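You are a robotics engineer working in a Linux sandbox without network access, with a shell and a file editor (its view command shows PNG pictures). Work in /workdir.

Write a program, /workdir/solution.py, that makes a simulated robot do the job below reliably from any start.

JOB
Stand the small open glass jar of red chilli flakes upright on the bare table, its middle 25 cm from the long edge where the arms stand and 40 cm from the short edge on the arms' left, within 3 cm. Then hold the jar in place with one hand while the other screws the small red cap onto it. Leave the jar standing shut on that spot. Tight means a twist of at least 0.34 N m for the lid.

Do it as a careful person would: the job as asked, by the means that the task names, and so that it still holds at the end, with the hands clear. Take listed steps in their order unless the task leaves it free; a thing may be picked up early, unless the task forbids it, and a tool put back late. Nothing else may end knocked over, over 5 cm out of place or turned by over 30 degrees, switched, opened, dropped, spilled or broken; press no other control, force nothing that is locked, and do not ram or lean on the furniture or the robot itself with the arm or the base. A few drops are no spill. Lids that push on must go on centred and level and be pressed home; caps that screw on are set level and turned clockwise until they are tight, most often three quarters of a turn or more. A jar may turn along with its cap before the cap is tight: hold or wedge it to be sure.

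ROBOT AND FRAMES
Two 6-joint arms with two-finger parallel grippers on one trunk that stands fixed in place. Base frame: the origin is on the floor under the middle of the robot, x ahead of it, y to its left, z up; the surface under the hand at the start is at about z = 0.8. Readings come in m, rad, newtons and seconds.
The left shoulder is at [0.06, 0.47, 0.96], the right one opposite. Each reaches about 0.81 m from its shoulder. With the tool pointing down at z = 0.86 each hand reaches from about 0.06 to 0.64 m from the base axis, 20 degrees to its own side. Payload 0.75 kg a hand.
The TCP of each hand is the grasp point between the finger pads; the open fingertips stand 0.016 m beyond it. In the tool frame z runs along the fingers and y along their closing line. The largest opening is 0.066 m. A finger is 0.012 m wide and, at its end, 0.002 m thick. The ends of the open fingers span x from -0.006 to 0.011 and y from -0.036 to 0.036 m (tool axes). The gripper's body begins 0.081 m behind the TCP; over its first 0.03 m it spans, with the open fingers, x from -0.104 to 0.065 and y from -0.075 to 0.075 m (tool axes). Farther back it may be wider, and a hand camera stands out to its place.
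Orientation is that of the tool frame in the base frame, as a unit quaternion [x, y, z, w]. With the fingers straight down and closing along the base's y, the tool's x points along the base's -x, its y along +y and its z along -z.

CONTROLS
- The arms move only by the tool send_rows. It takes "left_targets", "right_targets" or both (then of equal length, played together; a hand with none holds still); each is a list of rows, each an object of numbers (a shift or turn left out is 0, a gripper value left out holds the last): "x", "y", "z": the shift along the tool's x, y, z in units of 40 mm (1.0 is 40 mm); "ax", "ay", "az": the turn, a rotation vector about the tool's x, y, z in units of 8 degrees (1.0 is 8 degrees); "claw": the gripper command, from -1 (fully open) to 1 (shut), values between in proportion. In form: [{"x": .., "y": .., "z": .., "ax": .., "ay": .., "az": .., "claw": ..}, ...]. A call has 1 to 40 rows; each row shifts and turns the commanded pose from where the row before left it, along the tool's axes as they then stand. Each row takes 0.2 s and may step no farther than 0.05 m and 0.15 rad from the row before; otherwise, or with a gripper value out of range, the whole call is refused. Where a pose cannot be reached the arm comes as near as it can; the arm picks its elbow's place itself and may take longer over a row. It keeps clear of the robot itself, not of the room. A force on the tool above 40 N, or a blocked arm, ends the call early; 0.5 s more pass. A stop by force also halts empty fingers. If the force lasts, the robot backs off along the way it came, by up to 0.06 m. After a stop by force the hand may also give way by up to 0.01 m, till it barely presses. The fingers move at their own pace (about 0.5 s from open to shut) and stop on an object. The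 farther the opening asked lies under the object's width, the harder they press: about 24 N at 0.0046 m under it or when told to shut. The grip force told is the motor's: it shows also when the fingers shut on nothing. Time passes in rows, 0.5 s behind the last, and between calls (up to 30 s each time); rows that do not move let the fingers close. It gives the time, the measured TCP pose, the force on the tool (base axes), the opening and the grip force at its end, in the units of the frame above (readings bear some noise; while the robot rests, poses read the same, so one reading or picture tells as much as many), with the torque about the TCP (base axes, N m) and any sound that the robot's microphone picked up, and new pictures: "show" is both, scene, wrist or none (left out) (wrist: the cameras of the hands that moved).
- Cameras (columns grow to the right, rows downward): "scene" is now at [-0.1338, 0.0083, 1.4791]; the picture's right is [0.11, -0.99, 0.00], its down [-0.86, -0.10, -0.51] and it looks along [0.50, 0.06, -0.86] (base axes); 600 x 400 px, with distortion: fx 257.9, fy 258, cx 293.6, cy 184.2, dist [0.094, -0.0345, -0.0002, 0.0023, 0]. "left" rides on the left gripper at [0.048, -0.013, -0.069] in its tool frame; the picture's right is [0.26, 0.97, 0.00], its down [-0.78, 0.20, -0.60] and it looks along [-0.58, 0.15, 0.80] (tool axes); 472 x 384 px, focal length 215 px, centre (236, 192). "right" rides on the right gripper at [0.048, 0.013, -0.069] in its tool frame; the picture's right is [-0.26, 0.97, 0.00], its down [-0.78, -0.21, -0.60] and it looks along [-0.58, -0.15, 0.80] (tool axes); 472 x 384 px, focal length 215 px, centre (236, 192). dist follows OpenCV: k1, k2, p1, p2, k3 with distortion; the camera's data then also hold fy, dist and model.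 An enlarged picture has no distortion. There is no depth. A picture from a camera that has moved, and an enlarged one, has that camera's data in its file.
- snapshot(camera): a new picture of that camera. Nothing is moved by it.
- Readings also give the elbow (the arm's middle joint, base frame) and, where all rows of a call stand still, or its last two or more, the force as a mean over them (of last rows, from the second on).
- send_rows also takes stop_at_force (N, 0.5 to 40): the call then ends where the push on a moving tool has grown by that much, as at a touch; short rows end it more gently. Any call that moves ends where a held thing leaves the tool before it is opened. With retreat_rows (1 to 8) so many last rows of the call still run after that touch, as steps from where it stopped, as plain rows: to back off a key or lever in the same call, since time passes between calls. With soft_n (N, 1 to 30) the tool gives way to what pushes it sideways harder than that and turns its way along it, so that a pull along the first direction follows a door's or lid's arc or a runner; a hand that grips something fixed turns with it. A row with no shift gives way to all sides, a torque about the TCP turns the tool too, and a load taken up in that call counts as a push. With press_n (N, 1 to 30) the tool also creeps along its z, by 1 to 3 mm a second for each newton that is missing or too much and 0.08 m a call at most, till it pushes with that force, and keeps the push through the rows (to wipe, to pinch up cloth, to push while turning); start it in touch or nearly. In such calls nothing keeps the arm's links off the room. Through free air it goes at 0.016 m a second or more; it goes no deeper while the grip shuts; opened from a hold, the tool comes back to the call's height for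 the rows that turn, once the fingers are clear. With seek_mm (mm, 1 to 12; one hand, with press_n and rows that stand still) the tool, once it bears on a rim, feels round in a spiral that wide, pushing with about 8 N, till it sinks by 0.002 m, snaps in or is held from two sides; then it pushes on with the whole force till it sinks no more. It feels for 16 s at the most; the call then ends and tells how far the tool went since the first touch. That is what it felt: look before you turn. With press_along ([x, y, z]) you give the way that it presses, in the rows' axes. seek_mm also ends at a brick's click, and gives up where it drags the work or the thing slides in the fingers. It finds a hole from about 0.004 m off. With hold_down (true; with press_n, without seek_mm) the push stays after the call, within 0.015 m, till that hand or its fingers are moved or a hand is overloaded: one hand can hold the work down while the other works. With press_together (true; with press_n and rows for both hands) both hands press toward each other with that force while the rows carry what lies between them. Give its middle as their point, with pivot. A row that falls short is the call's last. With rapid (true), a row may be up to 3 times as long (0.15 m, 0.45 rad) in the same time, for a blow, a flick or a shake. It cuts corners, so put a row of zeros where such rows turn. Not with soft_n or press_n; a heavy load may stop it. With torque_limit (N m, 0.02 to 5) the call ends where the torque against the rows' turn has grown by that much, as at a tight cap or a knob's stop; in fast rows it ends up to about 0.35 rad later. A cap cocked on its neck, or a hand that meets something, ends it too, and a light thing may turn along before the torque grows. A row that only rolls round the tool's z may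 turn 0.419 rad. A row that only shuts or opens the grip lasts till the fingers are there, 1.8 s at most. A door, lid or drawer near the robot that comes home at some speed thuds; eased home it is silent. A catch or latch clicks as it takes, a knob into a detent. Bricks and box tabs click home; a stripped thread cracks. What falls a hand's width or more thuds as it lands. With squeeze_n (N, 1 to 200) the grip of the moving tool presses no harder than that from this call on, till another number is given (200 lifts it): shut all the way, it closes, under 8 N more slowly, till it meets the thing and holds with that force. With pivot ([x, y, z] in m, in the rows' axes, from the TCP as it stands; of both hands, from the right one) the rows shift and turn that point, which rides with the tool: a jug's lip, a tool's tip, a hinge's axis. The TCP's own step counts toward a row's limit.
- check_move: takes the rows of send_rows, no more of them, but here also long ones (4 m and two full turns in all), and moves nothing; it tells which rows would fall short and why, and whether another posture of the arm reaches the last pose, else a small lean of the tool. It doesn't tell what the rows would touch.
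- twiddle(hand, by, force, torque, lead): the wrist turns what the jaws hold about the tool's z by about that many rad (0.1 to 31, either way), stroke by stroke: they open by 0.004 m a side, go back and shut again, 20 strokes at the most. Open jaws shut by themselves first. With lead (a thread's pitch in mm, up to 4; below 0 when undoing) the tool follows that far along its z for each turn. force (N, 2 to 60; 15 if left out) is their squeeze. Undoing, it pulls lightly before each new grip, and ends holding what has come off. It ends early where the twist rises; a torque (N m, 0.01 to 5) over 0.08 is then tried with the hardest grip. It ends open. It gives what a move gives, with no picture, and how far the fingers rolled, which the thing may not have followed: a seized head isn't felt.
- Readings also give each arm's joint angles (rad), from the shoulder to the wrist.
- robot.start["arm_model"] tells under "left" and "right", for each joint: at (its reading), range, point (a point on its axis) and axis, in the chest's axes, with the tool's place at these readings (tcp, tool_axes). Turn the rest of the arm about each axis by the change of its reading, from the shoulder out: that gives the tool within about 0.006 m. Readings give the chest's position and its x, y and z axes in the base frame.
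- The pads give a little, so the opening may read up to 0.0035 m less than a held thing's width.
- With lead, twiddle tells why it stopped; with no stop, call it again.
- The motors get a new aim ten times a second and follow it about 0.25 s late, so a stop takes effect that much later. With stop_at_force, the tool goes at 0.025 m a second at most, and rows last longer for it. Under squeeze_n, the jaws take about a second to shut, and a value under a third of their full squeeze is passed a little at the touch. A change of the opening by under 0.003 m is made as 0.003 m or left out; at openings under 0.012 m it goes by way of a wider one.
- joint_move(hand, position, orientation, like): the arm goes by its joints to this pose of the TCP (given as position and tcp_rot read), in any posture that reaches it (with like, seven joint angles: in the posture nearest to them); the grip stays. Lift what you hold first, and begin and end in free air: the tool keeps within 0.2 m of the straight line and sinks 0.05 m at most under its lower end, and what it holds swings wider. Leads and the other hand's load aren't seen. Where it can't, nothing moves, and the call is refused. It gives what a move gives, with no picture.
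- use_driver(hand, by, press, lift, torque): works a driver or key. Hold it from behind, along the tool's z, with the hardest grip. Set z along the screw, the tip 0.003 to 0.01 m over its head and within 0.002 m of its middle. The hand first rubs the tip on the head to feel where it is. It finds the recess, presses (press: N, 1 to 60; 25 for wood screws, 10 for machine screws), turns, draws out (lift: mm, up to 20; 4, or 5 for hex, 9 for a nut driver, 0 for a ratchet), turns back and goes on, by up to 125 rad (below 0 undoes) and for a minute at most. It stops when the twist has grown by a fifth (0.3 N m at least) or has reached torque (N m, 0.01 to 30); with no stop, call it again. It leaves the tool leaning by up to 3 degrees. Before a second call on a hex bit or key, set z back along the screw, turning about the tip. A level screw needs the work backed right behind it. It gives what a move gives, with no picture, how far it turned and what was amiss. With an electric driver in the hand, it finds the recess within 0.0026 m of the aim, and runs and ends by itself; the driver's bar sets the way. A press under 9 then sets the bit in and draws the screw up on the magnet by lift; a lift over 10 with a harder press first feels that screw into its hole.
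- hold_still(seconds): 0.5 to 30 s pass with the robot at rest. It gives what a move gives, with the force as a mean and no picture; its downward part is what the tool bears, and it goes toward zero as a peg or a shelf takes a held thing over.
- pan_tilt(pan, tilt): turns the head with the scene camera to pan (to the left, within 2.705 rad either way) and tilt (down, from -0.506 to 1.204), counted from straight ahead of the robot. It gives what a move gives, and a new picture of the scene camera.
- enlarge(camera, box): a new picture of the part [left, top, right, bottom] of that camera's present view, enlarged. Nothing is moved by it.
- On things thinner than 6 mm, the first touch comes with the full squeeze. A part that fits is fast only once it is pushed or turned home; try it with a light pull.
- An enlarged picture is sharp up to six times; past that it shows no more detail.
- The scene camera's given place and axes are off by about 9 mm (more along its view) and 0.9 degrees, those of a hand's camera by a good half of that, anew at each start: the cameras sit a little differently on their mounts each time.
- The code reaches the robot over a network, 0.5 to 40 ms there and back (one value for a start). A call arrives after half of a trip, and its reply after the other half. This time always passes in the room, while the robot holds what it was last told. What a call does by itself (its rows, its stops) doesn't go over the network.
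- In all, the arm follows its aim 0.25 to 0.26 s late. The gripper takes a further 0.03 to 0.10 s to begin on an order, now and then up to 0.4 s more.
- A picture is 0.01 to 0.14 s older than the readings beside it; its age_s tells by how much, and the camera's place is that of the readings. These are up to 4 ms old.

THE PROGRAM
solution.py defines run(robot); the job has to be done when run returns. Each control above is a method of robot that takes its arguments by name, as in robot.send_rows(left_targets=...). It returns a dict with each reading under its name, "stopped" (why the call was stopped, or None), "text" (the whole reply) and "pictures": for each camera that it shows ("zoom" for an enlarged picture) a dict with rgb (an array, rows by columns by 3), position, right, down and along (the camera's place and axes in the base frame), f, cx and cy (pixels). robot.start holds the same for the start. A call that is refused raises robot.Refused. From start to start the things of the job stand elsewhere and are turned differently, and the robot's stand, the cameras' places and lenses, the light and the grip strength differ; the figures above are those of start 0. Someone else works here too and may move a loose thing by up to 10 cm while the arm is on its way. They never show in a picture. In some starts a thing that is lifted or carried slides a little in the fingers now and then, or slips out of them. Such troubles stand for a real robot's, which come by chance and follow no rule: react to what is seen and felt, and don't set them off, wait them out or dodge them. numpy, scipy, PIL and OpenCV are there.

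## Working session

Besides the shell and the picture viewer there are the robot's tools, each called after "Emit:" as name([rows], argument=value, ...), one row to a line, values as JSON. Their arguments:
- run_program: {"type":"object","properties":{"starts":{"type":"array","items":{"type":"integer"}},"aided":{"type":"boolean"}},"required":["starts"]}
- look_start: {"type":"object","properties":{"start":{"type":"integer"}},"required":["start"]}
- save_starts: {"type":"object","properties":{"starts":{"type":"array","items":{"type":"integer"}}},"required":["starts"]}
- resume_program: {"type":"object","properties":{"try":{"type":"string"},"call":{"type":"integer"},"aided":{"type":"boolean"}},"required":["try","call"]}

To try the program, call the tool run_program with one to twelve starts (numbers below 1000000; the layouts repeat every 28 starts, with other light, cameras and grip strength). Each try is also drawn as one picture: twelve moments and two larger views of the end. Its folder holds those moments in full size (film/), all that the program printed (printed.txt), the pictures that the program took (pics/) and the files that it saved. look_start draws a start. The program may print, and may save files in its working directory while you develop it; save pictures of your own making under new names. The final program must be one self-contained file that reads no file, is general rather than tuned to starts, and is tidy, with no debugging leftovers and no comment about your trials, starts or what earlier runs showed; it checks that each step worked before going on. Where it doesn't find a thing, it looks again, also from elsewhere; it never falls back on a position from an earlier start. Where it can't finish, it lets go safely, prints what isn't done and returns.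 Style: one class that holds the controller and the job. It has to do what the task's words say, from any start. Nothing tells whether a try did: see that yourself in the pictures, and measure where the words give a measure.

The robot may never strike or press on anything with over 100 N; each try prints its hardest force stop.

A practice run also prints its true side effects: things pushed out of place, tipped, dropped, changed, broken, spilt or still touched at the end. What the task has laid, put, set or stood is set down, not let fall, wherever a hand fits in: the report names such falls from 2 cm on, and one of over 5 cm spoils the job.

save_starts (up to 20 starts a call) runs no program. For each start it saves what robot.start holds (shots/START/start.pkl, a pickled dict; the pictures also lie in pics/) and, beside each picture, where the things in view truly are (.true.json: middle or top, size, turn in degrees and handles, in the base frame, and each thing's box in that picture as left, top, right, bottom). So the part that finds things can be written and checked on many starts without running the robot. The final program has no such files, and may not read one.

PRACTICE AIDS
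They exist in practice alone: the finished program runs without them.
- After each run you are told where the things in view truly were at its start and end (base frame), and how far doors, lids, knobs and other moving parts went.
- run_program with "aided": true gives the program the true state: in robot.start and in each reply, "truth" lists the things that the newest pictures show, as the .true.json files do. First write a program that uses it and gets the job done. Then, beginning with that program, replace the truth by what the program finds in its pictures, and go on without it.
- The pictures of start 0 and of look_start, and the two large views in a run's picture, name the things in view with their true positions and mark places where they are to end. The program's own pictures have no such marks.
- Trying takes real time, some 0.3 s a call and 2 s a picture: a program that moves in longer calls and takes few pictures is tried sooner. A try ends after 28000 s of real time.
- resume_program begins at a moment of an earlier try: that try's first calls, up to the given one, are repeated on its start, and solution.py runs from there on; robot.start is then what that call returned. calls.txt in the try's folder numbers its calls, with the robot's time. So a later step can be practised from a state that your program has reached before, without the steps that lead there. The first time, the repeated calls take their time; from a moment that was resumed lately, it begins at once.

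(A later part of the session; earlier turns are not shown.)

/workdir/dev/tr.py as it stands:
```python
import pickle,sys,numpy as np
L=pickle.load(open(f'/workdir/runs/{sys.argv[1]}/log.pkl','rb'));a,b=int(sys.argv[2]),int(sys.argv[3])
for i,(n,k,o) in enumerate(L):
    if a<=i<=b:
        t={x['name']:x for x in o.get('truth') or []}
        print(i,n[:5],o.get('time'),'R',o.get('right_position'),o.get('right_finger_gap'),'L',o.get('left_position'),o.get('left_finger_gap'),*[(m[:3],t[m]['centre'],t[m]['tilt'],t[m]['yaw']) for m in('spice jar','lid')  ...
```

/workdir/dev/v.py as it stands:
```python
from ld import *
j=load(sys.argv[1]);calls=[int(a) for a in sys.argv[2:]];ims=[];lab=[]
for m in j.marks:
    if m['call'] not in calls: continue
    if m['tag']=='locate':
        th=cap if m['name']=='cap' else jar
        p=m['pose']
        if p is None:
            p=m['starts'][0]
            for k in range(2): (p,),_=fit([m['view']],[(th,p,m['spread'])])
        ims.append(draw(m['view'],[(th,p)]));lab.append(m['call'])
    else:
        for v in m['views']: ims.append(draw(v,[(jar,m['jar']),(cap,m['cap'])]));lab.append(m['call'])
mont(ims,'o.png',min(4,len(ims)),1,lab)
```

Emit:
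run_program(starts=[31,59,87,34,38,54,28,29,30,32,33,35], aided=true)

```text
start 31: the program ran to its end; ended at 249 s after 194 calls; force stops 0; side effects: none; picture: runs/025_start31/film.png
truly, at the start (base frame, m): spice jar middle [0.388, -0.16, 0.858], turned -90.0 degrees; lid middle [0.4, 0.02, 0.809], turned -90.0 degrees; cereal bowl middle [0.388, -0.16, 0.834], turned -90.0 degrees; kitchen scale tare button middle [0.574, 0.29, 0.819], slid to -0.0 (shut 0.0, open 0.002)
truly, at the end (base frame, m): spice jar middle [0.499, 0.093, 0.85], turned -84.0 degrees; plank table top [0.82, -0.44, 0.8], turned -90.0 degrees; cereal bowl middle [0.388, -0.16, 0.834], turned -90.0 degrees; kitchen scale tare button middle [0.574, 0.29, 0.819], slid to -0.0 (shut 0.0, open 0.002)
truly, parts that move: kitchen scale tare button slides from 0 (shut) to 2 (open) mm: -0 at the start, -0 to -0 on the way, -0 at the end
The jar stands shut on its spot.

start 59: the program ran to its end; ended at 352 s after 301 calls; force stops 0; side effects: none; picture: runs/025_start59/film.png
truly, at the start (base frame, m): spice jar middle [0.388, -0.16, 0.858], turned -90.0 degrees; cereal bowl middle [0.388, -0.16, 0.834], turned -90.0 degrees; lid middle [0.4, 0.02, 0.809], turned -90.0 degrees; onion piece middle [0.69, -0.332, 0.82], turned 49.0 degrees; kitchen scale tare button middle [0.574, 0.29, 0.819], slid to -0.0 (shut 0.0, open 0.002); onion piece middle [0.708, -0.309, 0.82], turned 47.0 degrees; onion piece middle [0.696, -0.358, 0.822], turned -90.0 degrees; onion piece middle [0.709, -0.327, 0.82], turned -90.0 degrees
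truly, at the end (base frame, m): spice jar middle [0.502, 0.09, 0.85], turned -85.0 degrees; cereal bowl middle [0.388, -0.16, 0.834], turned -90.0 degrees; kitchen scale tare button middle [0.574, 0.29, 0.819], slid to -0.0 (shut 0.0, open 0.002)
truly, parts that move: kitchen scale tare button slides from 0 (shut) to 2 (open) mm: -0 at the start, -0 to -0 on the way, -0 at the end
The jar stands shut on its spot.

start 87: the program ran to its end; ended at 292 s after 241 calls; force stops 0; side effects: none; picture: runs/025_start87/film.png
truly, at the start (base frame, m): spice jar middle [0.388, -0.16, 0.858], turned -90.0 degrees; lid middle [0.4, 0.02, 0.809], turned -90.0 degrees; cereal bowl middle [0.388, -0.16, 0.834], turned -90.0 degrees; kitchen scale tare button middle [0.574, 0.29, 0.819], slid to -0.0 (shut 0.0, open 0.002)
truly, at the end (base frame, m): spice jar middle [0.501, 0.091, 0.85], turned -86.0 degrees; plank table top [0.82, -0.44, 0.8], turned -90.0 degrees; cereal bowl middle [0.388, -0.16, 0.834], turned -90.0 degrees
truly, parts that move: kitchen scale tare button slides from 0 (shut) to 2 (open) mm: -0 at the start, -0 to -0 on the way, -0 at the end
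The jar stands shut on its spot.

start 34: the program ran to its end; ended at 312 s after 265 calls; force stops 0; side effects: none; picture: runs/025_start34/film.png
truly, at the start (base frame, m): spice jar middle [0.44, -0.253, 0.858], turned -90.0 degrees; plank table top [0.82, -0.39, 0.8], turned -90.0 degrees; lid middle [0.4, 0.07, 0.809], turned -90.0 degrees; cereal bowl middle [0.44, -0.253, 0.834], turned -90.0 degrees; onion piece middle [0.69, -0.282, 0.82], turned 49.0 degrees
truly, at the end (base frame, m): spice jar middle [0.497, 0.139, 0.85], turned -69.0 degrees; plank table top [0.82, -0.39, 0.8], turned -90.0 degrees; cereal bowl middle [0.44, -0.253, 0.834], turned -90.0 degrees; kitchen scale tare button middle [0.574, 0.34, 0.819], slid to -0.0 (shut 0.0, open 0.002); lid middle [0.497, 0.139, 0.895], turned -9.0 degrees
truly, parts that move: kitchen scale tare button slides from 0 (shut) to 2 (open) mm: -0 at the start, -0 to -0 on the way, -0 at the end
Setback: the jar isn't where it was. The jar stands shut on its spot.

start 38: the program ran to its end; ended at 736 s after 581 calls; force stops 5, the hardest at 42 N; side effects: none; picture: runs/025_start38/film.png
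truly, at the start (base frame, m): spice jar middle [0.44, -0.236, 0.858], turned -90.0 degrees; lid middle [0.4, 0.07, 0.809], turned -90.0 degrees; cereal bowl middle [0.44, -0.236, 0.834], turned -90.0 degrees
truly, at the end (base frame, m): spice jar middle [0.492, 0.129, 0.85], turned -130.0 degrees; plank table top [0.82, -0.39, 0.8], turned -90.0 degrees; cereal bowl middle [0.44, -0.236, 0.834], turned -90.0 degrees; kitchen scale tare button middle [0.574, 0.34, 0.819], slid to -0.0 (shut 0.0, open 0.002); lid middle [0.493, 0.125, 0.899], turned -147.0 degrees
truly, parts that move: kitchen scale tare button slides from 0 (shut) to 2 (open) mm: -0 at the start, -0 to -0 on the way, -0 at the end
Setback: the jar has slid in the fingers. Setback: the jar has slid in the fingers. Setback: the cap binds before it is down. Setback: the jar has slid in the fingers. Setback: the jar has slid in the fingers. Setback: the cap binds before it is down. Setback: the jar has slid in the fingers. Setback: the cap binds before it is down. Setback: the cap binds before it is down. Setback: the cap is nowhere to be seen. Setback: the cap is nowhere to be seen. Setback: the cap is nowhere to be seen. Setback: the cap is nowhere to be seen. Setback: the cap is nowhere to be seen. Not done: setting the cap on, screwing it tight, the last check.

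start 54: the program ran to its end; ended at 305 s after 254 calls; force stops 0; side effects: none; picture: runs/025_start54/film.png
truly, at the start (base frame, m): spice jar middle [0.44, -0.291, 0.858], turned -90.0 degrees; lid middle [0.4, 0.07, 0.809], turned -90.0 degrees; cereal bowl middle [0.44, -0.291, 0.834], turned -90.0 degrees
truly, at the end (base frame, m): spice jar middle [0.487, 0.126, 0.85], turned -91.0 degrees; plank table top [0.82, -0.39, 0.8], turned -90.0 degrees; cereal bowl middle [0.44, -0.291, 0.834], turned -90.0 degrees; kitchen scale tare button middle [0.574, 0.34, 0.819], slid to -0.0 (shut 0.0, open 0.002); lid middle [0.487, 0.126, 0.895], turned -18.0 degrees
truly, parts that move: kitchen scale tare button slides from 0 (shut) to 2 (open) mm: -0 at the start, -0 to -0 on the way, -0 at the end
The jar stands shut on its spot.

start 28: the program ran to its end; ended at 299 s after 251 calls; force stops 0; side effects: none; picture: runs/025_start28/film.png
truly, at the start (base frame, m): spice jar middle [0.39, -0.19, 0.858], turned -90.0 degrees; plank table top [0.77, -0.39, 0.8], turned -90.0 degrees; lid middle [0.35, 0.07, 0.809], turned -90.0 degrees; cereal bowl middle [0.39, -0.19, 0.834], turned -90.0 degrees
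truly, at the end (base frame, m): spice jar middle [0.462, 0.126, 0.85], turned -81.0 degrees; plank table top [0.77, -0.39, 0.8], turned -90.0 degrees; kitchen scale tare button middle [0.524, 0.34, 0.819], slid to -0.0 (shut 0.0, open 0.002); cereal bowl middle [0.39, -0.19, 0.834], turned -90.0 degrees; lid middle [0.462, 0.126, 0.895], turned -1.0 degrees; kitchen scale middle [0.61, 0.395, 0.809], turned -90.0 degrees
truly, parts that move: kitchen scale tare button slides from 0 (shut) to 2 (open) mm: -0 at the start, -0 to -0 on the way, -0 at the end
The jar stands shut on its spot.

start 29: the program ran to its end; ended at 403 s after 366 calls; force stops 0; side effects: none; picture: runs/025_start29/film.png
truly, at the start (base frame, m): spice jar middle [0.39, -0.162, 0.858], turned -90.0 degrees; cereal bowl middle [0.39, -0.162, 0.834], turned -90.0 degrees; lid middle [0.35, 0.07, 0.809], turned -90.0 degrees; onion piece middle [0.64, -0.282, 0.82], turned 49.0 degrees; onion piece middle [0.646, -0.308, 0.822], turned -90.0 degrees; onion piece middle [0.658, -0.259, 0.82], turned 47.0 degrees; onion piece middle [0.659, -0.277, 0.82], turned -90.0 degrees; onion piece middle [0.681, -0.256, 0.82], turned -149.0 degrees; onion piece middle [0.663, -0.381, 0.822], turned -90.0 degrees; onion piece middle [0.703, -0.301, 0.833], turned -84.0 degrees; onion piece middle [0.706, -0.249, 0.821], turned -90.0 degrees; onion piece middle [0.715, -0.267, 0.83], turned -86.0 degrees; onion piece middle [0.69, -0.361, 0.832], turned -91.0 degrees; onion piece middle [0.709, -0.326, 0.836], turned -92.0 degrees; onion piece middle [0.71, -0.344, 0.836], turned -92.0 degrees
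truly, at the end (base frame, m): spice jar middle [0.464, 0.129, 0.85], turned -86.0 degrees; plank table top [0.77, -0.39, 0.8], turned -90.0 degrees; kitchen scale tare button middle [0.524, 0.34, 0.819], slid to -0.0 (shut 0.0, open 0.002); cereal bowl middle [0.39, -0.162, 0.834], turned -90.0 degrees; lid middle [0.464, 0.129, 0.895], turned 12.0 degrees; kitchen scale middle [0.61, 0.395, 0.809], turned -90.0 degrees
truly, parts that move: kitchen scale tare button slides from 0 (shut) to 2 (open) mm: -0 at the start, -0 to -0 on the way, -0 at the end
Setback: the jar has slid in the fingers. Setback: the jar has slid in the fingers. The jar stands shut on its spot.

start 30: the program ran to its end; ended at 255 s after 203 calls; force stops 0; side effects: none; picture: runs/025_start30/film.png
truly, at the start (base frame, m): spice jar middle [0.39, -0.223, 0.858], turned -90.0 degrees; plank table top [0.77, -0.39, 0.8], turned -90.0 degrees; cereal bowl middle [0.39, -0.223, 0.834], turned -90.0 degrees; lid middle [0.35, 0.07, 0.809], turned -90.0 degrees; onion piece middle [0.64, -0.282, 0.82], turned 49.0 degrees; onion piece middle [0.646, -0.308, 0.822], turned -90.0 degrees; onion piece middle [0.658, -0.259, 0.82], turned 47.0 degrees; onion piece middle [0.659, -0.277, 0.82], turned -90.0 degrees; onion piece middle [0.665, -0.338, 0.83], turned -87.0 degrees; onion piece middle [0.66, -0.342, 0.822], turned -90.0 degrees; onion piece middle [0.681, -0.256, 0.82], turned -149.0 degrees; onion piece middle [0.663, -0.381, 0.822], turned -90.0 degrees; onion piece middle [0.706, -0.249, 0.821], turned -90.0 degrees; onion piece middle [0.69, -0.361, 0.832], turned -91.0 degrees; onion piece middle [0.715, -0.267, 0.83], turned -86.0 degrees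; onion piece middle [0.709, -0.326, 0.836], turned -92.0 degrees
truly, at the end (base frame, m): spice jar middle [0.463, 0.125, 0.85], turned -69.0 degrees; plank table top [0.77, -0.39, 0.8], turned -90.0 degrees; cereal bowl middle [0.39, -0.223, 0.834], turned -90.0 degrees; kitchen scale tare button middle [0.524, 0.34, 0.819], slid to -0.0 (shut 0.0, open 0.002); lid middle [0.463, 0.125, 0.895], turned -1.0 degrees; kitchen scale middle [0.61, 0.395, 0.809], turned -90.0 degrees
truly, parts that move: kitchen scale tare button slides from 0 (shut) to 2 (open) mm: -0 at the start, -0 to -0 on the way, -0 at the end
The jar stands shut on its spot.

start 32: the program ran to its end; ended at 366 s after 322 calls; force stops 0; side effects: none; picture: runs/025_start32/film.png
truly, at the start (base frame, m): spice jar middle [0.44, -0.261, 0.858], turned -90.0 degrees; lid middle [0.4, 0.07, 0.809], turned -90.0 degrees; cereal bowl middle [0.44, -0.261, 0.834], turned -90.0 degrees; onion piece middle [0.679, -0.286, 0.82], turned -145.0 degrees; onion piece middle [0.696, -0.308, 0.822], turned -90.0 degrees; onion piece middle [0.69, -0.282, 0.82], turned 49.0 degrees; onion piece middle [0.715, -0.338, 0.83], turned -87.0 degrees; onion piece middle [0.71, -0.342, 0.822], turned -90.0 degrees; onion piece middle [0.713, -0.381, 0.822], turned -90.0 degrees; onion piece middle [0.72, -0.326, 0.829], turned -89.0 degrees; onion piece middle [0.709, -0.277, 0.82], turned -90.0 degrees; onion piece middle [0.708, -0.259, 0.82], turned 47.0 degrees; onion piece middle [0.74, -0.361, 0.832], turned -91.0 degrees; onion piece middle [0.753, -0.301, 0.833], turned -84.0 degrees; onion piece middle [0.731, -0.256, 0.82], turned -149.0 degrees; onion piece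 middle [0.759, -0.326, 0.836], turned -92.0 degrees
truly, at the end (base frame, m): spice jar middle [0.508, 0.142, 0.85], turned -64.0 degrees; plank table top [0.82, -0.39, 0.8], turned -90.0 degrees; cereal bowl middle [0.44, -0.261, 0.834], turned -90.0 degrees; lid middle [0.508, 0.142, 0.895], turned 10.0 degrees
truly, parts that move: kitchen scale tare button slides from 0 (shut) to 2 (open) mm: -0 at the start, -0 to -0 on the way, -0 at the end
Setback: the jar has slid in the fingers. The jar stands shut on its spot.

start 33: the program ran to its end; ended at 278 s after 237 calls; force stops 0; side effects: none; picture: runs/025_start33/film.png
truly, at the start (base frame, m): spice jar middle [0.39, -0.174, 0.858], turned -90.0 degrees; plank table top [0.77, -0.39, 0.8], turned -90.0 degrees; lid middle [0.35, 0.07, 0.809], turned -90.0 degrees; cereal bowl middle [0.39, -0.174, 0.834], turned -90.0 degrees
truly, at the end (base frame, m): spice jar middle [0.462, 0.127, 0.85], turned -79.0 degrees; plank table top [0.77, -0.39, 0.8], turned -90.0 degrees; kitchen scale tare button middle [0.524, 0.34, 0.819], slid to -0.0 (shut 0.0, open 0.002); lid middle [0.462, 0.127, 0.895], turned 14.0 degrees; cereal bowl middle [0.39, -0.174, 0.834], turned -90.0 degrees; kitchen scale middle [0.61, 0.395, 0.809], turned -90.0 degrees
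truly, parts that move: kitchen scale tare button slides from 0 (shut) to 2 (open) mm: -0 at the start, -0 to -0 on the way, -0 at the end
The jar stands shut on its spot.

start 35: the program ran to its end; ended at 258 s after 200 calls; force stops 0; side effects: none; picture: runs/025_start35/film.png
truly, at the start (base frame, m): spice jar middle [0.316, -0.11, 0.858], turned -90.0 degrees; lid middle [0.4, 0.07, 0.809], turned -90.0 degrees; cereal bowl middle [0.316, -0.11, 0.834], turned -90.0 degrees; kitchen scale tare button middle [0.574, 0.34, 0.819], slid to -0.0 (shut 0.0, open 0.002)
truly, at the end (base frame, m): spice jar middle [0.509, 0.139, 0.85], turned -88.0 degrees; plank table top [0.82, -0.39, 0.8], turned -90.0 degrees; lid middle [0.509, 0.139, 0.895], turned 15.0 degrees
truly, parts that move: kitchen scale tare button slides from 0 (shut) to 2 (open) mm: -0 at the start, -0 to -0 on the way, -0 at the end
The jar stands shut on its spot.
```

```bash
cd /workdir; python dev/summ.py 025 | cut -c1-520; grep -n "==\|Setback\|!#" runs/025_start38/out.txt | cut -c1-110 | head -90
```

```text
28 t298 off [ 2. -4.] goalerr [ 5. -6.] lidz 45 bowl 0 gauges 22 settles 1 strokes 4 tw ['0.10', '0.09', '0.05', '0.45', '0.57'] setdowns 2 #68 jar slid 9(z75,t2)
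29 t403 off [ 4. -1.] goalerr [-0. -7.] lidz 45 bowl 0 gauges 48 settles 1 strokes 3 tw ['0.25', '0.34', '0.42', '0.46', '0.49'] setdowns 4 #59 jar slid 30(z58,t1) #84 jar slid 26(z62,t1) Setback: the jar has slid in the fingers. Setback: the jar has slid in the fingers.
30 t255 off [ 3. -5.] goalerr [10. -5.] lidz 45 bowl 0 gauges 8 settles 1 strokes 4 tw ['0.19', '0.24', '0.36', '0.47', '0.49'] setdowns 2
31 t249 off [-11.  13.] goalerr [-0.  4.] lidz 45 bowl 0 gauges 6 settles 1 strokes 3 tw ['0.07', '0.10', '0.43', '0.49', '0.48'] setdowns 2
32 t366 off [-2. 12.] goalerr [4. 7.] lidz 45 bowl 0 gauges 33 settles 1 strokes 4 tw ['0.09', '0.12', '0.43', '0.55', '0.58'] setdowns 3 #84 jar slid 38(z51,t2) !#84 send_rows stopped in row 3 (right hand): the held thing left the tool; the commanded po Setback: the jar has slid in the fingers.
33 t277 off [ 2. -3.] goalerr [4. 3.] lidz 45 bowl 0 gauges 23 settles 1 strokes 3 tw ['0.39', '0.42', '0.44', '0.44', '0.41'] setdowns 2 #101 lid slid 5(z120,t2)
34 t312 off [-13.   9.] goalerr [-1.  0.] lidz 45 bowl 0 gauges 21 settles 1 strokes 4 tw ['0.08', '0.35', '0.40', '0.47', '0.54'] setdowns 2 Setback: the jar isn't where it was.
35 t257 off [-1.  9.] goalerr [-5.  1.] lidz 45 bowl 0 gauges 4 settles 1 strokes 3 tw ['0.10', '0.10', '0.41', '0.45', '0.48'] setdowns 3
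38 t736 off [-18.  -1.] goalerr [ 1. -1.] lidz 49 bowl 0 gauges 4 settles 1 strokes 1 tw ['0.45', '0.57'] setdowns 9 #58 jar slid 17(z68,t1) #87 jar slid 23(z67,t0) #206 jar slid 18(z50,t0) #231 jar slid 20(z50,t0) #253 lid moved 16(t1) #255 lid moved 22(t0) #257 lid moved 33(t1) #316 jar slid 10(z50,t1) #338 lid moved 16(t1) #340 lid moved 26(t1) #342 lid moved 40(t1) Setback: the jar has slid in the fingers. Setback: the jar has slid in the fingers. Setback: the cap binds before it is down. !#184 send_rows stoppe
54 t304 off [-23.  -4.] goalerr [-2. -2.] lidz 45 bowl 0 gauges 19 settles 1 strokes 4 tw ['0.42', '0.50', '0.13', '0.49', '0.53'] setdowns 2 #248 lid moved 14(t1)
59 t352 off [-8. 10.] goalerr [1. 5.] lidz 45 bowl 0 gauges 36 settles 1 strokes 4 tw ['0.06', '0.39', '0.42', '0.50', '0.60'] setdowns 2 #59 jar slid 7(z136,t3)
87 t292 off [-9. 11.] goalerr [2. 3.] lidz 45 bowl 0 gauges 23 settles 1 strokes 3 tw ['0.06', '0.09', '0.10', '0.45', '0.46'] setdowns 2 #63 jar slid 5(z79,t1)
1:== regroup #0 t 0.0
4:== prepare #2 t 4.9
21:== search jar #25 t 50.6
25:== take_cap #29 t 50.6
26:== search cap #29 t 50.6
39:== shut cap #40 t 67.9
44:== stand_jar #45 t 76.0
45:== search jar #45 t 76.0
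48:== choose_spot #48 t 76.0
50:== fetch_jar #48 t 76.0
60:== shut jar #55 t 88.2
64:Setback: the jar has slid in the fingers.
65:== regroup #59 t 92.8
66:== set_down jar #59 t 92.8
74:== search jar #67 t 107.3
77:== stand_jar #70 t 107.3
78:== search jar #70 t 107.3
81:== choose_spot #73 t 107.3
83:== fetch_jar #73 t 107.3
97:== shut jar #84 t 124.0
102:Setback: the jar has slid in the fingers.
103:== regroup #88 t 129.3
104:== set_down jar #88 t 129.3
112:== search jar #96 t 146.4
115:== stand_jar #99 t 146.4
116:== search jar #99 t 146.4
119:== choose_spot #102 t 146.4
121:== fetch_jar #102 t 146.4
130:== shut jar #108 t 158.2
139:== set_down jar #117 t 171.5
144:== hold_jar #123 t 180.2
151:== shut jar #128 t 186.1
153:== shift_jar #130 t 188.4
164:== set_down jar #140 t 202.5
167:== hold_jar #144 t 208.8
173:== shut jar #148 t 213.4
175:== bring_cap #150 t 215.7
179:== seat_cap #153 t 220.7
187:== let_cap_settle #163 t 229.7
189:== screw_cap #167 t 232.2
190:== regrip_cap #167 t 232.2
197:== shut cap #176 t 240.9
203:Setback: the cap binds before it is down.
204:== regroup #183 t 246.9
205:   !#184 send_rows stopped in row 2 (left hand): the force on the tool passed its limit at 40 N (the readi
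212:== search jar #192 t 262.8
215:== stand_jar #195 t 262.8
216:== search jar #195 t 262.8
218:== choose_spot #197 t 262.8
222:== hold_jar #199 t 267.4
228:== shut jar #203 t 271.6
230:== shift_jar #205 t 273.9
233:Setback: the jar has slid in the fingers.
234:== regroup #207 t 276.7
235:== set_down jar #207 t 276.7
241:== search jar #214 t 289.9
244:== stand_jar #217 t 289.9
245:== search jar #217 t 289.9
247:== choose_spot #219 t 289.9
251:== hold_jar #221 t 295.1
260:== shut jar #228 t 301.7
262:== shift_jar #230 t 303.9
265:Setback: the jar has slid in the fingers.
266:== regroup #232 t 306.3
267:== set_down jar #232 t 306.3
273:== search jar #239 t 317.7
276:== stand_jar #242 t 317.7
277:== search jar #242 t 317.7
279:== choose_spot #244 t 317.7
283:== hold_jar #246 t 323.0
289:== shut jar #250 t 327.0
291:== shift_jar #252 t 329.3
296:== set_down jar #256 t 334.3
299:== hold_jar #260 t 340.5
305:== shut jar #264 t 345.1
307:== reach_for_cap #266 t 347.4
320:== let_cap_settle #281 t 361.6
322:== screw_cap #284 t 363.8
323:== regrip_cap #284 t 363.8
326:== shut cap #287 t 368.0
327:   !#288 send_rows stopped in row 1 (left hand): the force on the tool passed its limit at 40 N (the readi
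331:Setback: the cap binds before it is down.
332:== regroup #293 t 372.5
339:== search jar #302 t 390.2
342:== stand_jar #305 t 390.2
343:== search jar #305 t 390.2
345:== choose_spot #307 t 390.2
349:== hold_jar #309 t 394.9
355:== shut jar #313 t 399.0
357:== shift_jar #315 t 401.3
```

```bash
cd /workdir; sed -n '175,212p' runs/025_start38/out.txt | cut -c1-190; echo; awk '/== seat_cap/{f=1} /== screw_cap/{f=0} f' runs/025_start28/out.txt | cut -c1-175
```

```text
== bring_cap #150 t 215.7
  locate #151 cap shares [1. 1. 1.] foot [453.5 368.3 822.1] tilt [-3.9  0.4] -truth [-2.1  1.3  0.1] (tilt 5) tcp-foot [-1.7 -0.3 22.8] gap 37.8
    drive #152 l send at [419.1 198.7 940.7] miss [-0.1  0.8 -0.9] 0.6 F [-17.3, 12.8, -4.3] tw -0.05 rMz -0.03 gap 37.8 el 1.43 t 220.0
  locate #153 cap shares [0.98 0.98 0.98] foot [419.6 198.9 916.7] tilt [-1.3 -0.4] -truth [-0.6  0.9 -0.3] (tilt 4) tcp-foot [-0.4 -0.7 24.1] gap 37.8
== seat_cap #153 t 220.7
    drive #154 l send at [498.8 139.4 936.2] miss [ 0.2 -0.3  1.4] 0.2 F [-29.4, 20.6, -8.7] tw 0.01 rMz -0.01 gap 37.8 el 0.66 t 223.1
  gauge #156 off [ 0.6  0.9 10.7] tilts [ 0.1 -0. ] [-3.9 -1.6] [0.53 1.  ] held | truth [ 0.  0. 12.] 0 6 yaw -67.0 -91.0
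    drive #157 l send at [499.2 139.1 931.8] miss [ 0.   0.1 -1.5] 0.4 F [-23.9, 16.7, -5.2] tw 0.00 rMz -0.03 gap 37.8 el 0.64 t 225.1
  gauge #159 off [-0.3 -0.2  6.5] tilts [ 0.1 -0. ] [-3.  -0.9] [0.54 1.  ] held | truth [-1.  0.  7.] 0 3 yaw -67.0 -91.0
    drive #160 l send at [499.2 139.5 921. ] miss [-0.5 -0.1 -0.8] 0.2 F [-14.5, 12.0, -2.4] tw -0.02 rMz -0.03 gap 37.8 el 0.64 t 227.6
  gauge #162 off [-0.8  0.4 -4.2] tilts [0.1 0. ] [-1.5 -1.6] [0.54 1.  ] held | truth [-1.  0. -4.] 0 2 yaw -67.0 -91.0
    drive #163 l send at [499.3 139.5 917.1] miss [-0.5  0.4 -3. ] 0.5 F [5.3, -4.1, 6.7] tw 0.01 rMz 0.03 gap 37.8 el 0.65 t 229.7
== let_cap_settle #163 t 229.7
  gauge #167 off [  4.2  -0.7 -11.2] tilts [0. 0.] [-0.1  0.4] [0.52 1.  ] free | truth [  4.  -1. -10.] 0 0 yaw -67.0 -85.0
== screw_cap #167 t 232.2
== regrip_cap #167 t 232.2
    drive #168 l send at [499.  137.4 918.2] miss [ 0.1  2.3 -1.3] 0.9 F [-7.6, 5.3, -3.5] tw -0.07 rMz 0.04 gap 47.8 el 0.64 t 235.8
  gauge #170 off [  4.2   0.1 -11. ] tilts [0. 0.] [-0.8  0.7] [0.52 0.79] free | truth [  4.   0. -10.] 1 1 yaw -67.0 -84.0
    drive #171 l send at [500.  140.2 907.3] miss [0.8 0.5 0.7] 0.3 F [-11.9, 9.5, 1.2] tw 0.01 rMz 0.08 gap 47.7 el 0.63 t 238.4
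  gauge #173 off [  4.5  -0.4 -11. ] tilts [0.1 0.1] [-1.   0.4] [0.53 0.6 ] free | truth [  4.  -1. -10.] 0 0 yaw -67.0 -84.0
    drive #174 l send at [501.4 139.4 904.3] miss [0.3 0.5 2.9] 0.5 F [-30.0, 22.3, -6.2] tw -0.04 rMz 0.04 gap 47.7 el 0.62 t 240.2
  gauge #176 off [  5.   -0.3 -11.1] tilts [0. 0.] [-0.9  1.1] [0.53 0.61] free | truth [  4.   0. -10.] 0 0 yaw -67.0 -84.0
== shut cap #176 t 240.9
    drive #178 l send at [500.7 136.6 903.6] miss [ 1.5  2.6 -1.5] 2.9 F [-25.9, 14.2, 2.7] tw 0.74 rMz -0.58 gap 39.7 el 0.62 t 243.8
    drive #179 l send at [499.9 135.4 903.2] miss [ 0.6  1.3 -1.8] 1.5 F [11.5, -12.2, 14.2] tw 0.34 rMz -0.25 gap 39.7 el 0.62 t 244.5
    drive #180 l send at [499.  134.6 903. ] miss [ 0.7  0.9 -2. ] 1.8 F [6.0, -10.2, 12.8] tw 0.51 rMz -0.42 gap 39.7 el 0.62 t 245.4
    drive #181 l send at [498.4 134.2 902.7] miss [ 0.4  0.5 -1.9] 2.5 F [11.8, -13.2, 14.6] tw 0.71 rMz -0.57 gap 39.7 el 0.63 t 246.2
  gauge #183 off [  4.   -1.8 -10.7] tilts [-0.  0.] [-0.8  0.4] [0.54 0.72] held | truth [  4.  -2. -10.] 0 0 yaw -85.0 -102.0
Setback: the cap binds before it is down.
== regroup #183 t 246.9
   !#184 send_rows stopped in row 2 (left hand): the force on the tool passed its limit at 40 N (the readings are from after the stop); the commanded pose is now the measured one
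    drive #186 l send at [499.  133.7 947. ] miss [-0.4  0.3 -2. ] 0.4 F [-4.2, 3.5, -10.3] tw -0.04 rMz -0.05 gap 65.4 el 0.57 t 251.8
    drive #187 l send at [ 459.2  165.8 1000.7] miss [-0.3 -1.5 -0.7] 0.3 F [26.0, -20.9, 6.5] tw -0.05 rMz -0.04 gap 65.4 el 0.83 t 253.2
    drive #188 l send at [ 325.6  445.5 1144.9] miss [ 4.4 -3.8 -4.9] 1.0 F [13.0, -2.8, 9.2] tw -0.02 rMz -0.03 gap 65.4 el 1.58 t 256.9
    drive #190 r join at [496.  140.2 945.8] miss [ 0.6 -1.2 -0.8] 0.7 F [18.6, 21.7, -7.2]  rMz 0.04 gap 65.9 el 1.02 t 258.8
    drive #191 r join at [467.4  98.  999.3] miss [0.1 0.3 0.7] 0.3 F [14.3, 21.5, -3.3]  rMz -0.04 gap 65.9 el 1.33 t 259.8
    drive #192 r join at [ 326.5 -444.  1147.6] miss [ 3.5  2.1 -7.6] 2.5 F [13.4, 2.0, 9.4]  rMz -0.04 gap 65.9 el 1.57 t 262.8
== search jar #192 t 262.8

== seat_cap #107 t 154.9
    drive #108 l send at [468.3 123.3 927. ] miss [-1.4 -1.   0.8] 0.7 F [-22.6, 17.5, -5.4] tw -0.04 rMz 0.04 gap 37.3 el 0.92 t 157.4
  gauge #110 off [ 2.3  1.  10.7] tilts [ 0. -0.] [ 1.9 -0.5] [0.55 0.99] held | truth [ 2.  1. 11.] 0 2 yaw -80.0 -89.0
    drive #111 l send at [465.4 122.2 915. ] miss [0.3 0.3 6.4] 0.8 F [23.6, -18.7, 1.7] tw -0.04 rMz 0.02 gap 37.3 el 0.99 t 159.5
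    drive #112 l send at [465.2 122.6 919.7] miss [ 0.5 -0.1  1.7] 0.1 F [22.8, -18.6, 2.3] tw -0.02 rMz 0.01 gap 37.3 el 1.00 t 160.2
  gauge #114 off [-0.5 -0.4  3.7] tilts [ 0. -0.] [0.4 0.3] [0.52 1.  ] held | truth [-1.  0.  4.] 0 1 yaw -80.0 -89.0
    drive #115 l send at [466.  123.4 920.2] miss [-0.7 -0.5 -0.3] 0.1 F [3.5, -4.1, -4.2] tw 0.03 rMz 0.05 gap 37.3 el 1.00 t 162.1
  gauge #117 off [0.5 0.6 4.4] tilts [ 0. -0.] [-0.4 -0.4] [0.55 1.  ] held | truth [0. 1. 5.] 0 1 yaw -80.0 -89.0
    drive #118 l send at [465.5 122.7 920.9] miss [ 0.  -0.  -0.5] 0.0 F [2.3, -2.7, -4.7] tw -0.02 rMz 0.03 gap 37.3 el 1.00 t 164.0
  gauge #120 off [ 0.  -0.3  4.9] tilts [ 0. -0.] [-0.4 -0.2] [0.52 1.  ] held | truth [0. 0. 5.] 0 1 yaw -80.0 -89.0
    drive #121 l send at [464.5 122.5 915.8] miss [ 0.4  0.6 -4.6] 0.4 F [-10.2, 9.2, 4.8] tw 0.02 rMz 0.08 gap 37.3 el 1.00 t 167.2
  gauge #123 off [-1.2 -0.4 -0.4] tilts [ 0. -0.] [ 0.  -0.5] [0.56 1.  ] held | truth [-1.  0.  0.] 0 1 yaw -80.0 -89.0
    drive #124 l send at [464.8 122.5 915.8] miss [ 0.7  0.7 -4.6] 0.4 F [-7.2, 4.3, 8.3] tw 0.00 rMz 0.08 gap 37.3 el 1.00 t 169.2
  gauge #126 off [-0.9 -0.3 -0.4] tilts [ 0. -0.] [-0.2 -0.5] [0.56 0.99] held | truth [-1. -1.  0.] 0 1 yaw -80.0 -89.0
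    drive #127 l send at [465.2 122.4 915.9] miss [ 0.2  0.7 -4.7] 0.5 F [-6.8, 3.5, 7.8] tw 0.01 rMz 0.01 gap 37.3 el 1.00 t 171.1
  gauge #129 off [-0.8 -0.4 -0.4] tilts [ 0.1 -0. ] [-0.  -0.7] [0.53 1.  ] held | truth [-1. -1.  0.] 0 1 yaw -80.0 -89.0
    drive #130 l send at [465.4 122.5 915.8] miss [ 0.4  0.6 -4.5] 0.4 F [-6.4, 2.1, 7.9] tw 0.01 rMz 0.00 gap 37.3 el 1.00 t 172.9
  gauge #132 off [-0.6 -0.4 -0.5] tilts [ 0.1 -0. ] [-0.  -0.4] [0.55 1.  ] held | truth [-1.  0.  0.] 0 1 yaw -80.0 -89.0
    drive #133 l send at [465.8 123.3 911. ] miss [ 0.  -0.2  0.3] 0.1 F [4.8, -4.3, 6.1] tw 0.02 rMz -0.05 gap 37.3 el 1.00 t 174.9
  gauge #135 off [-0.1  0.5 -5.6] tilts [ 0. -0.] [ 0.6 -1. ] [0.56 0.98] held | truth [ 0.  0. -5.] 0 1 yaw -80.0 -89.0
    drive #136 l send at [466.2 123.9 917.9] miss [ 0.4 -1.2  5.6] 0.9 F [-1.6, 2.5, -9.1] tw 0.01 rMz 0.01 gap 37.3 el 1.00 t 178.4
    drive #137 l send at [465.6 122.1 925.8] miss [-0.5  1.7 -4.4] 0.6 F [22.6, -19.3, 2.2] tw 0.03 rMz -0.01 gap 37.3 el 1.01 t 179.1
    drive #138 l send at [465.1 124.6 917.1] miss [-0.  -0.9  4.4] 0.5 F [-11.9, 9.3, -0.2] tw 0.03 rMz -0.01 gap 37.3 el 1.02 t 180.9
    drive #139 l send at [464.2 124.5 921.4] miss [ 0.9 -0.7  0.1] 0.3 F [19.5, -16.1, 0.1] tw 0.01 rMz 0.02 gap 37.3 el 1.02 t 182.6
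  gauge #141 off [-1.4  1.3  5.4] tilts [0. 0.] [-0.3  0.3] [0.53 1.  ] held | truth [-2.  2.  6.] 0 1 yaw -80.0 -89.0
    drive #142 l send at [464.3 124.2 921.7] miss [ 0.5 -0.2 -0.2] 0.2 F [19.5, -16.1, 0.0] tw 0.00 rMz -0.01 gap 37.3 el 1.02 t 184.5
  gauge #144 off [-1.3  0.9  5.7] tilts [0. 0.] [-0.4  0.3] [0.54 1.  ] held | truth [-2.  1.  6.] 0 1 yaw -80.0 -89.0
    drive #145 l send at [465.5 123.4 922.6] miss [-0.8  0.6 -0.7] 0.4 F [22.1, -19.0, 1.7] tw -0.00 rMz 0.00 gap 37.3 el 1.02 t 186.4
  gauge #147 off [0.3 0.  6.6] tilts [0. 0.] [-2.1  0.1] [0.54 1.  ] held | truth [0. 0. 7.] 0 1 yaw -80.0 -89.0
    drive #148 l send at [465.3 123.2 923. ] miss [-0.6  0.7 -0.2] 0.3 F [14.3, -12.6, -0.9] tw 0.02 rMz 0.00 gap 37.3 el 1.03 t 188.3
  gauge #150 off [-0.1  0.1  6.8] tilts [0. 0.] [-2.2 -0.1] [0.56 1.  ] held | truth [-1.  1.  7.] 0 1 yaw -80.0 -89.0
    drive #151 l send at [463.4 124.8 923.2] miss [ 1.3 -1.  -0.1] 0.5 F [5.2, -4.3, -3.9] tw -0.06 rMz 0.02 gap 37.3 el 1.03 t 190.2
  gauge #153 off [-2.   1.4  7.4] tilts [0. 0.] [-1.2 -0.2] [0.55 1.  ] held | truth [-2.  2.  8.] 0 1 yaw -80.0 -89.0
    drive #154 l send at [462.9 125.4 915.9] miss [-0.3  0.1 -4.8] 0.4 F [-7.0, 5.3, 4.7] tw 0.00 rMz 0.08 gap 37.3 el 1.02 t 193.5
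  gauge #156 off [-2.8  2.  -0.3] tilts [0. 0.] [ 0.1 -0.3] [0.54 1.  ] held | truth [-3.  2.  0.] 0 1 yaw -80.0 -89.0
    drive #157 l send at [463.4 124.9 915.9] miss [ 1.2 -0.6 -4.7] 0.1 F [-14.5, 12.4, 3.0] tw -0.00 rMz 0.04 gap 37.3 el 1.02 t 195.4
  gauge #159 off [-2.6  1.5 -0.2] tilts [ 0.1 -0. ] [ 0.3 -0.1] [0.56 1.  ] held | truth [-3.  2.  0.] 0 1 yaw -80.0 -89.0
    drive #160 l send at [463.6 124.5 915.9] miss [ 1.3 -0.4 -4.8] 0.1 F [-10.7, 7.6, 5.4] tw -0.01 rMz 0.08 gap 37.3 el 1.02 t 197.3
  gauge #162 off [-2.2  1.2 -0.2] tilts [ 0.1 -0. ] [-0.  -0.3] [0.53 1.  ] held | truth [-2.  1.  0.] 0 0 yaw -80.0 -89.0
    drive #163 l send at [464.  124.5 916. ] miss [ 0.9 -0.3 -5. ] 0.2 F [-8.6, 6.8, 4.5] tw 0.01 rMz -0.01 gap 37.3 el 1.02 t 199.2
  gauge #165 off [-1.9  1.1 -0.3] tilts [ 0.1 -0. ] [ 0.2 -0.1] [0.56 1.  ] held | truth [-2.  1.  0.] 0 0 yaw -80.0 -89.0
    drive #166 l send at [464.4 124.2 915.9] miss [ 0.5  0.  -4.6] 0.3 F [0.3, -0.2, 8.3] tw -0.01 rMz 0.02 gap 37.3 el 1.02 t 201.0
  gauge #168 off [-1.4  0.7 -0.3] tilts [ 0. -0.] [-0.   0.3] [0.56 1.  ] held | truth [-1.  1.  0.] 0 0 yaw -80.0 -89.0
    drive #169 l send at [464.2 125.2 922.5] miss [ 0.9 -1.6  0.7] 0.5 F [6.4, -6.5, -6.3] tw 0.05 rMz 0.00 gap 37.3 el 1.02 t 204.5
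    drive #170 l send at [465.7 122.4 924.5] miss [ 0.5 -0.2 -3.2] 0.4 F [-19.3, 17.0, -4.2] tw 0.05 rMz 0.02 gap 37.3 el 0.99 t 205.8
    drive #171 l send at [466.1 122.1 922. ] miss [ 0.1  0.2 -0.7] 0.1 F [-21.1, 18.3, -4.6] tw 0.01 rMz 0.01 gap 37.3 el 0.98 t 206.6
  gauge #173 off [ 0.3 -1.2  5.7] tilts [0. 0.] [-0.9 -0.1] [0.55 1.  ] held | truth [ 0. -1.  6.] 0 1 yaw -80.0 -89.0
    drive #174 l send at [466.  122.2 912.6] miss [-0.5  0.3 -1.2] 0.4 F [-13.2, 13.0, -1.3] tw 0.01 rMz 0.03 gap 37.3 el 0.98 t 208.9
  gauge #176 off [-0.4 -0.8 -4.2] tilts [0. 0.] [ 0.6 -1. ] [0.54 1.  ] held | truth [ 0. -1. -4.] 0 1 yaw -80.0 -90.0
    drive #177 l send at [465.6 122.2 904.7] miss [-0.1  0.5  0.6] 0.3 F [-12.3, 10.9, 0.3] tw -0.04 rMz 0.16 gap 37.4 el 0.97 t 211.1
== let_cap_settle #177 t 211.1
  gauge #181 off [ -0.4  -0.6 -11.7] tilts [ 0.  -0.1] [-0.  -1.1] [0.57 1.  ] free | truth [ -1.   0. -11.] 1 1 yaw -81.0 -90.0
```

```bash
cd /workdir; python dev/tr.py 025_start38 150 170 | grep -v enlar | cut -c1-200; for s in 29 59 32; do echo start $s; awk '/== seat_cap/{f=1} /== screw_cap/{f=0} f' runs/025_start$s/out.txt | grep gauge | sed -E 's/.*gauge (#[0-9]+) off (\[[^]]*\]).*truth (\[[^]]*\]) ([0-9]+) ([0-9]+).*/\2/' | tr -s ' ' | tr '\n' ' '; echo; done
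```

```text
150 send_ 215.7 R [0.5244, 0.1163, 0.8545] 0.041 L [0.4549, 0.3643, 0.849] 0.0378 ('spi', [0.499, 0.138, 0.85], 0, -67.0) ('lid', [0.455, 0.367, 0.831], 5, -91.0)
151 send_ 216.6 R [0.5244, 0.1163, 0.8545] 0.041 L [0.4549, 0.3643, 0.8491] 0.0378 ('spi', [0.499, 0.138, 0.85], 0, -67.0) ('lid', [0.455, 0.367, 0.831], 5, -91.0)
152 send_ 220.0 R [0.5244, 0.1163, 0.8545] 0.041 L [0.4203, 0.1949, 0.9447] 0.0378 ('spi', [0.499, 0.138, 0.85], 0, -67.0) ('lid', [0.42, 0.198, 0.926], 4, -91.0)
153 send_ 220.7 R [0.5244, 0.1163, 0.8545] 0.041 L [0.4203, 0.1946, 0.9449] 0.0378 ('spi', [0.499, 0.138, 0.85], 0, -67.0) ('lid', [0.42, 0.198, 0.926], 4, -91.0)
154 send_ 223.1 R [0.5244, 0.1162, 0.8545] 0.041 L [0.4989, 0.1342, 0.9407] 0.0378 ('spi', [0.499, 0.138, 0.85], 0, -67.0) ('lid', [0.498, 0.139, 0.921], 6, -91.0)
155 send_ 223.8 R [0.5244, 0.1162, 0.8545] 0.041 L [0.4991, 0.1342, 0.9406] 0.0378 ('spi', [0.499, 0.138, 0.85], 0, -67.0) ('lid', [0.499, 0.138, 0.921], 6, -91.0)
157 send_ 225.1 R [0.5244, 0.1162, 0.8545] 0.041 L [0.4991, 0.1339, 0.936] 0.0378 ('spi', [0.499, 0.138, 0.85], 0, -67.0) ('lid', [0.498, 0.138, 0.916], 3, -91.0)
158 send_ 225.9 R [0.5244, 0.1162, 0.8545] 0.041 L [0.4992, 0.1338, 0.9359] 0.0378 ('spi', [0.499, 0.138, 0.85], 0, -67.0) ('lid', [0.498, 0.138, 0.916], 3, -91.0)
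160 send_ 227.6 R [0.5244, 0.1162, 0.8545] 0.041 L [0.4992, 0.1343, 0.9252] 0.0378 ('spi', [0.499, 0.138, 0.85], 0, -67.0) ('lid', [0.498, 0.138, 0.906], 2, -91.0)
161 send_ 228.3 R [0.5244, 0.1162, 0.8545] 0.041 L [0.4992, 0.1343, 0.9251] 0.0378 ('spi', [0.499, 0.138, 0.85], 0, -67.0) ('lid', [0.498, 0.138, 0.905], 2, -91.0)
163 send_ 229.7 R [0.5243, 0.1163, 0.8545] 0.041 L [0.4992, 0.1343, 0.9213] 0.0378 ('spi', [0.499, 0.138, 0.85], 0, -67.0) ('lid', [0.498, 0.138, 0.902], 2, -91.0)
164 send_ 230.6 R [0.5243, 0.1163, 0.8545] 0.041 L [0.4993, 0.1343, 0.9213] 0.0378 ('spi', [0.499, 0.138, 0.85], 0, -67.0) ('lid', [0.498, 0.138, 0.902], 2, -91.0)
165 send_ 231.5 R [0.5244, 0.1161, 0.8544] 0.041 L [0.4992, 0.1344, 0.9211] 0.0477 ('spi', [0.499, 0.138, 0.85], 0, -67.0) ('lid', [0.503, 0.137, 0.899], 0, -85.0)
166 send_ 232.2 R [0.5244, 0.1161, 0.8544] 0.041 L [0.4992, 0.1344, 0.9211] 0.0477 ('spi', [0.499, 0.138, 0.85], 0, -67.0) ('lid', [0.503, 0.137, 0.899], 0, -85.0)
168 send_ 235.8 R [0.5225, 0.1176, 0.8545] 0.0408 L [0.499, 0.1322, 0.9224] 0.0478 ('spi', [0.497, 0.139, 0.85], 1, -67.0) ('lid', [0.501, 0.139, 0.899], 1, -84.0)
169 send_ 236.5 R [0.5226, 0.1176, 0.8545] 0.0408 L [0.4991, 0.1325, 0.9224] 0.0478 ('spi', [0.497, 0.139, 0.85], 1, -67.0) ('lid', [0.501, 0.139, 0.899], 1, -84.0)
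start 29
[ 1.2 -0.8 11.7] [-0.2 -0.2 3.6] [-1.4 -1.4 -0.8] [-1.2 -1.3 -0.9] [-1. -1.1 -1. ] [-0.8 -0.9 -1. ] [-0.8 -1. -1. ] [-2. 1.7 3.7] [-0.7 0.3 3.9] [-1.6 -0.1 -0.5] [-1.4 -0.3 -0.4] [-1.1 -0.3 -0.7] [-0.9 -0.3 -0.7] [-0.8 -0.3 -0.8] [-1. -1.5 3. ] [ 1.4 -1.7 1.7] [-0.5 1. 0.7] [ 1.3 -1.6 1.6] [-1.5 -0.3 1.4] [-0.8 -1.1 -0.7] [ 0. -1.5 -0.9] [ 0.3 -1.4 -0.9] [ 0.3 -1.4 -0.9] [-0.2 0.1 -9. ] [ 1.9 -0.1 4.2] [-0.1 1.9 4. ] [2.5 0.5 4.2] [ 0.5 -0.2 4.4] [-0.3 0.9 3.8] [-1.3 3. -0.3] [-0.3 2. -0.2] [ 0. 1.2 -0.1] [ 0.2 1. -0.2] [ 0.2 0.8 -0.3] [-1. 0.1 3.4] [-1.3 0.1 -0.2] [-1.3 -0.2 -0.2] [-1.2 -0.2 -0.3] [-1.2 -0.4 -0.3] [-1.2 -0.5 -0.3] [1.9 0.1 3.3] [ 0.9 -1.6 3.1] [0.3 0.4 3.3] [ 1.8 -0.5 2.9] [ 0.7 -0.1 1.6] [-0.3 0.4 -0.2] [-0.2 0.3 -4.8] [ 0.2 -0.3 -12.1] 
start 59
[-2. 3.4 12.1] [ 0.7 -0.4 5. ] [ 0.3 -0.5 6.3] [-0. -0.5 6.4] [-0.3 -0.8 4.6] [-0.4 0.3 3.2] [ 2.6 -2. -0.1] [-0.4 0.7 -0.5] [ 2.3 -1.5 -0.2] [-0.4 -0.2 6.8] [-1. 1.1 8.6] [-1.4 1.3 -0.5] [-0.3 0.3 -0.6] [-0.1 1. -1.4] [-0.5 0.5 -0.6] [-0.5 0.4 -0.7] [ 0.7 -2. 4.1] [ 0.8 -2.1 3.7] [ 0.2 -1.7 1.9] [-0. -1.7 1.6] [-0.8 -1.1 1.5] [-0.3 -1.3 -0.5] [-0.3 -1.3 -0.5] [-0.3 -1.3 -0.5] [-0.1 -1.3 -0.5] [-0.1 -1.3 -0.5] [1.9 0.1 4. ] [1.1 0.6 2.9] [ 1. 0.7 -0.3] [ 1. 0.7 -0.3] [ 1.2 0.6 -0.4] [ 1.3 0.6 -0.4] [ 1.3 0.6 -0.4] [-0.6 -0.2 2.2] [-1. -0.4 -6. ] [ -0.1 -0.4 -11.9] 
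start 32
[-2.1 1.5 11.4] [-0.8 0.4 4. ] [ 0. -0.3 5.7] [ 0.3 -1.4 -0.8] [ 0.4 -1.4 -0.8] [ 0.4 -1.4 -0.8] [ 0.4 -1.4 -0.8] [ 0.5 -1.4 -0.8] [-0.2 -0.1 6.5] [-2.1 1.8 7. ] [-1. 2.1 7.5] [ 0.9 -0.3 7.8] [-1. 0.8 7.7] [-3.5 -0.1 -0.4] [-0. -2. -0.6] [ 0.1 -1.9 -0.6] [ 0. -1.7 -0.8] [-0.1 -1.7 -0.7] [ 1.2 -2.3 4. ] [ 0.7 -2. 4.7] [ 0.2 -1.4 4.8] [-0.2 -1.1 -0.3] [ 0. -1.4 -0.5] [ 0.1 -1.3 -0.6] [ 0.2 -1.4 -0.5] [ 0.3 -1.5 -0.6] [0. 2.7 4.4] [ 3.4 -1.6 8. ] [-0.4 -0.2 9.2] [-0.2 2.6 9.7] [ 0.9 -0.5 9.9] [-0.5 0.4 -6.5] [ 0.2 -0.1 -12.1] 
```

```bash
cd /workdir/dev; python v.py 025_start38 159 162 167 183
```

```text
(no output)
```

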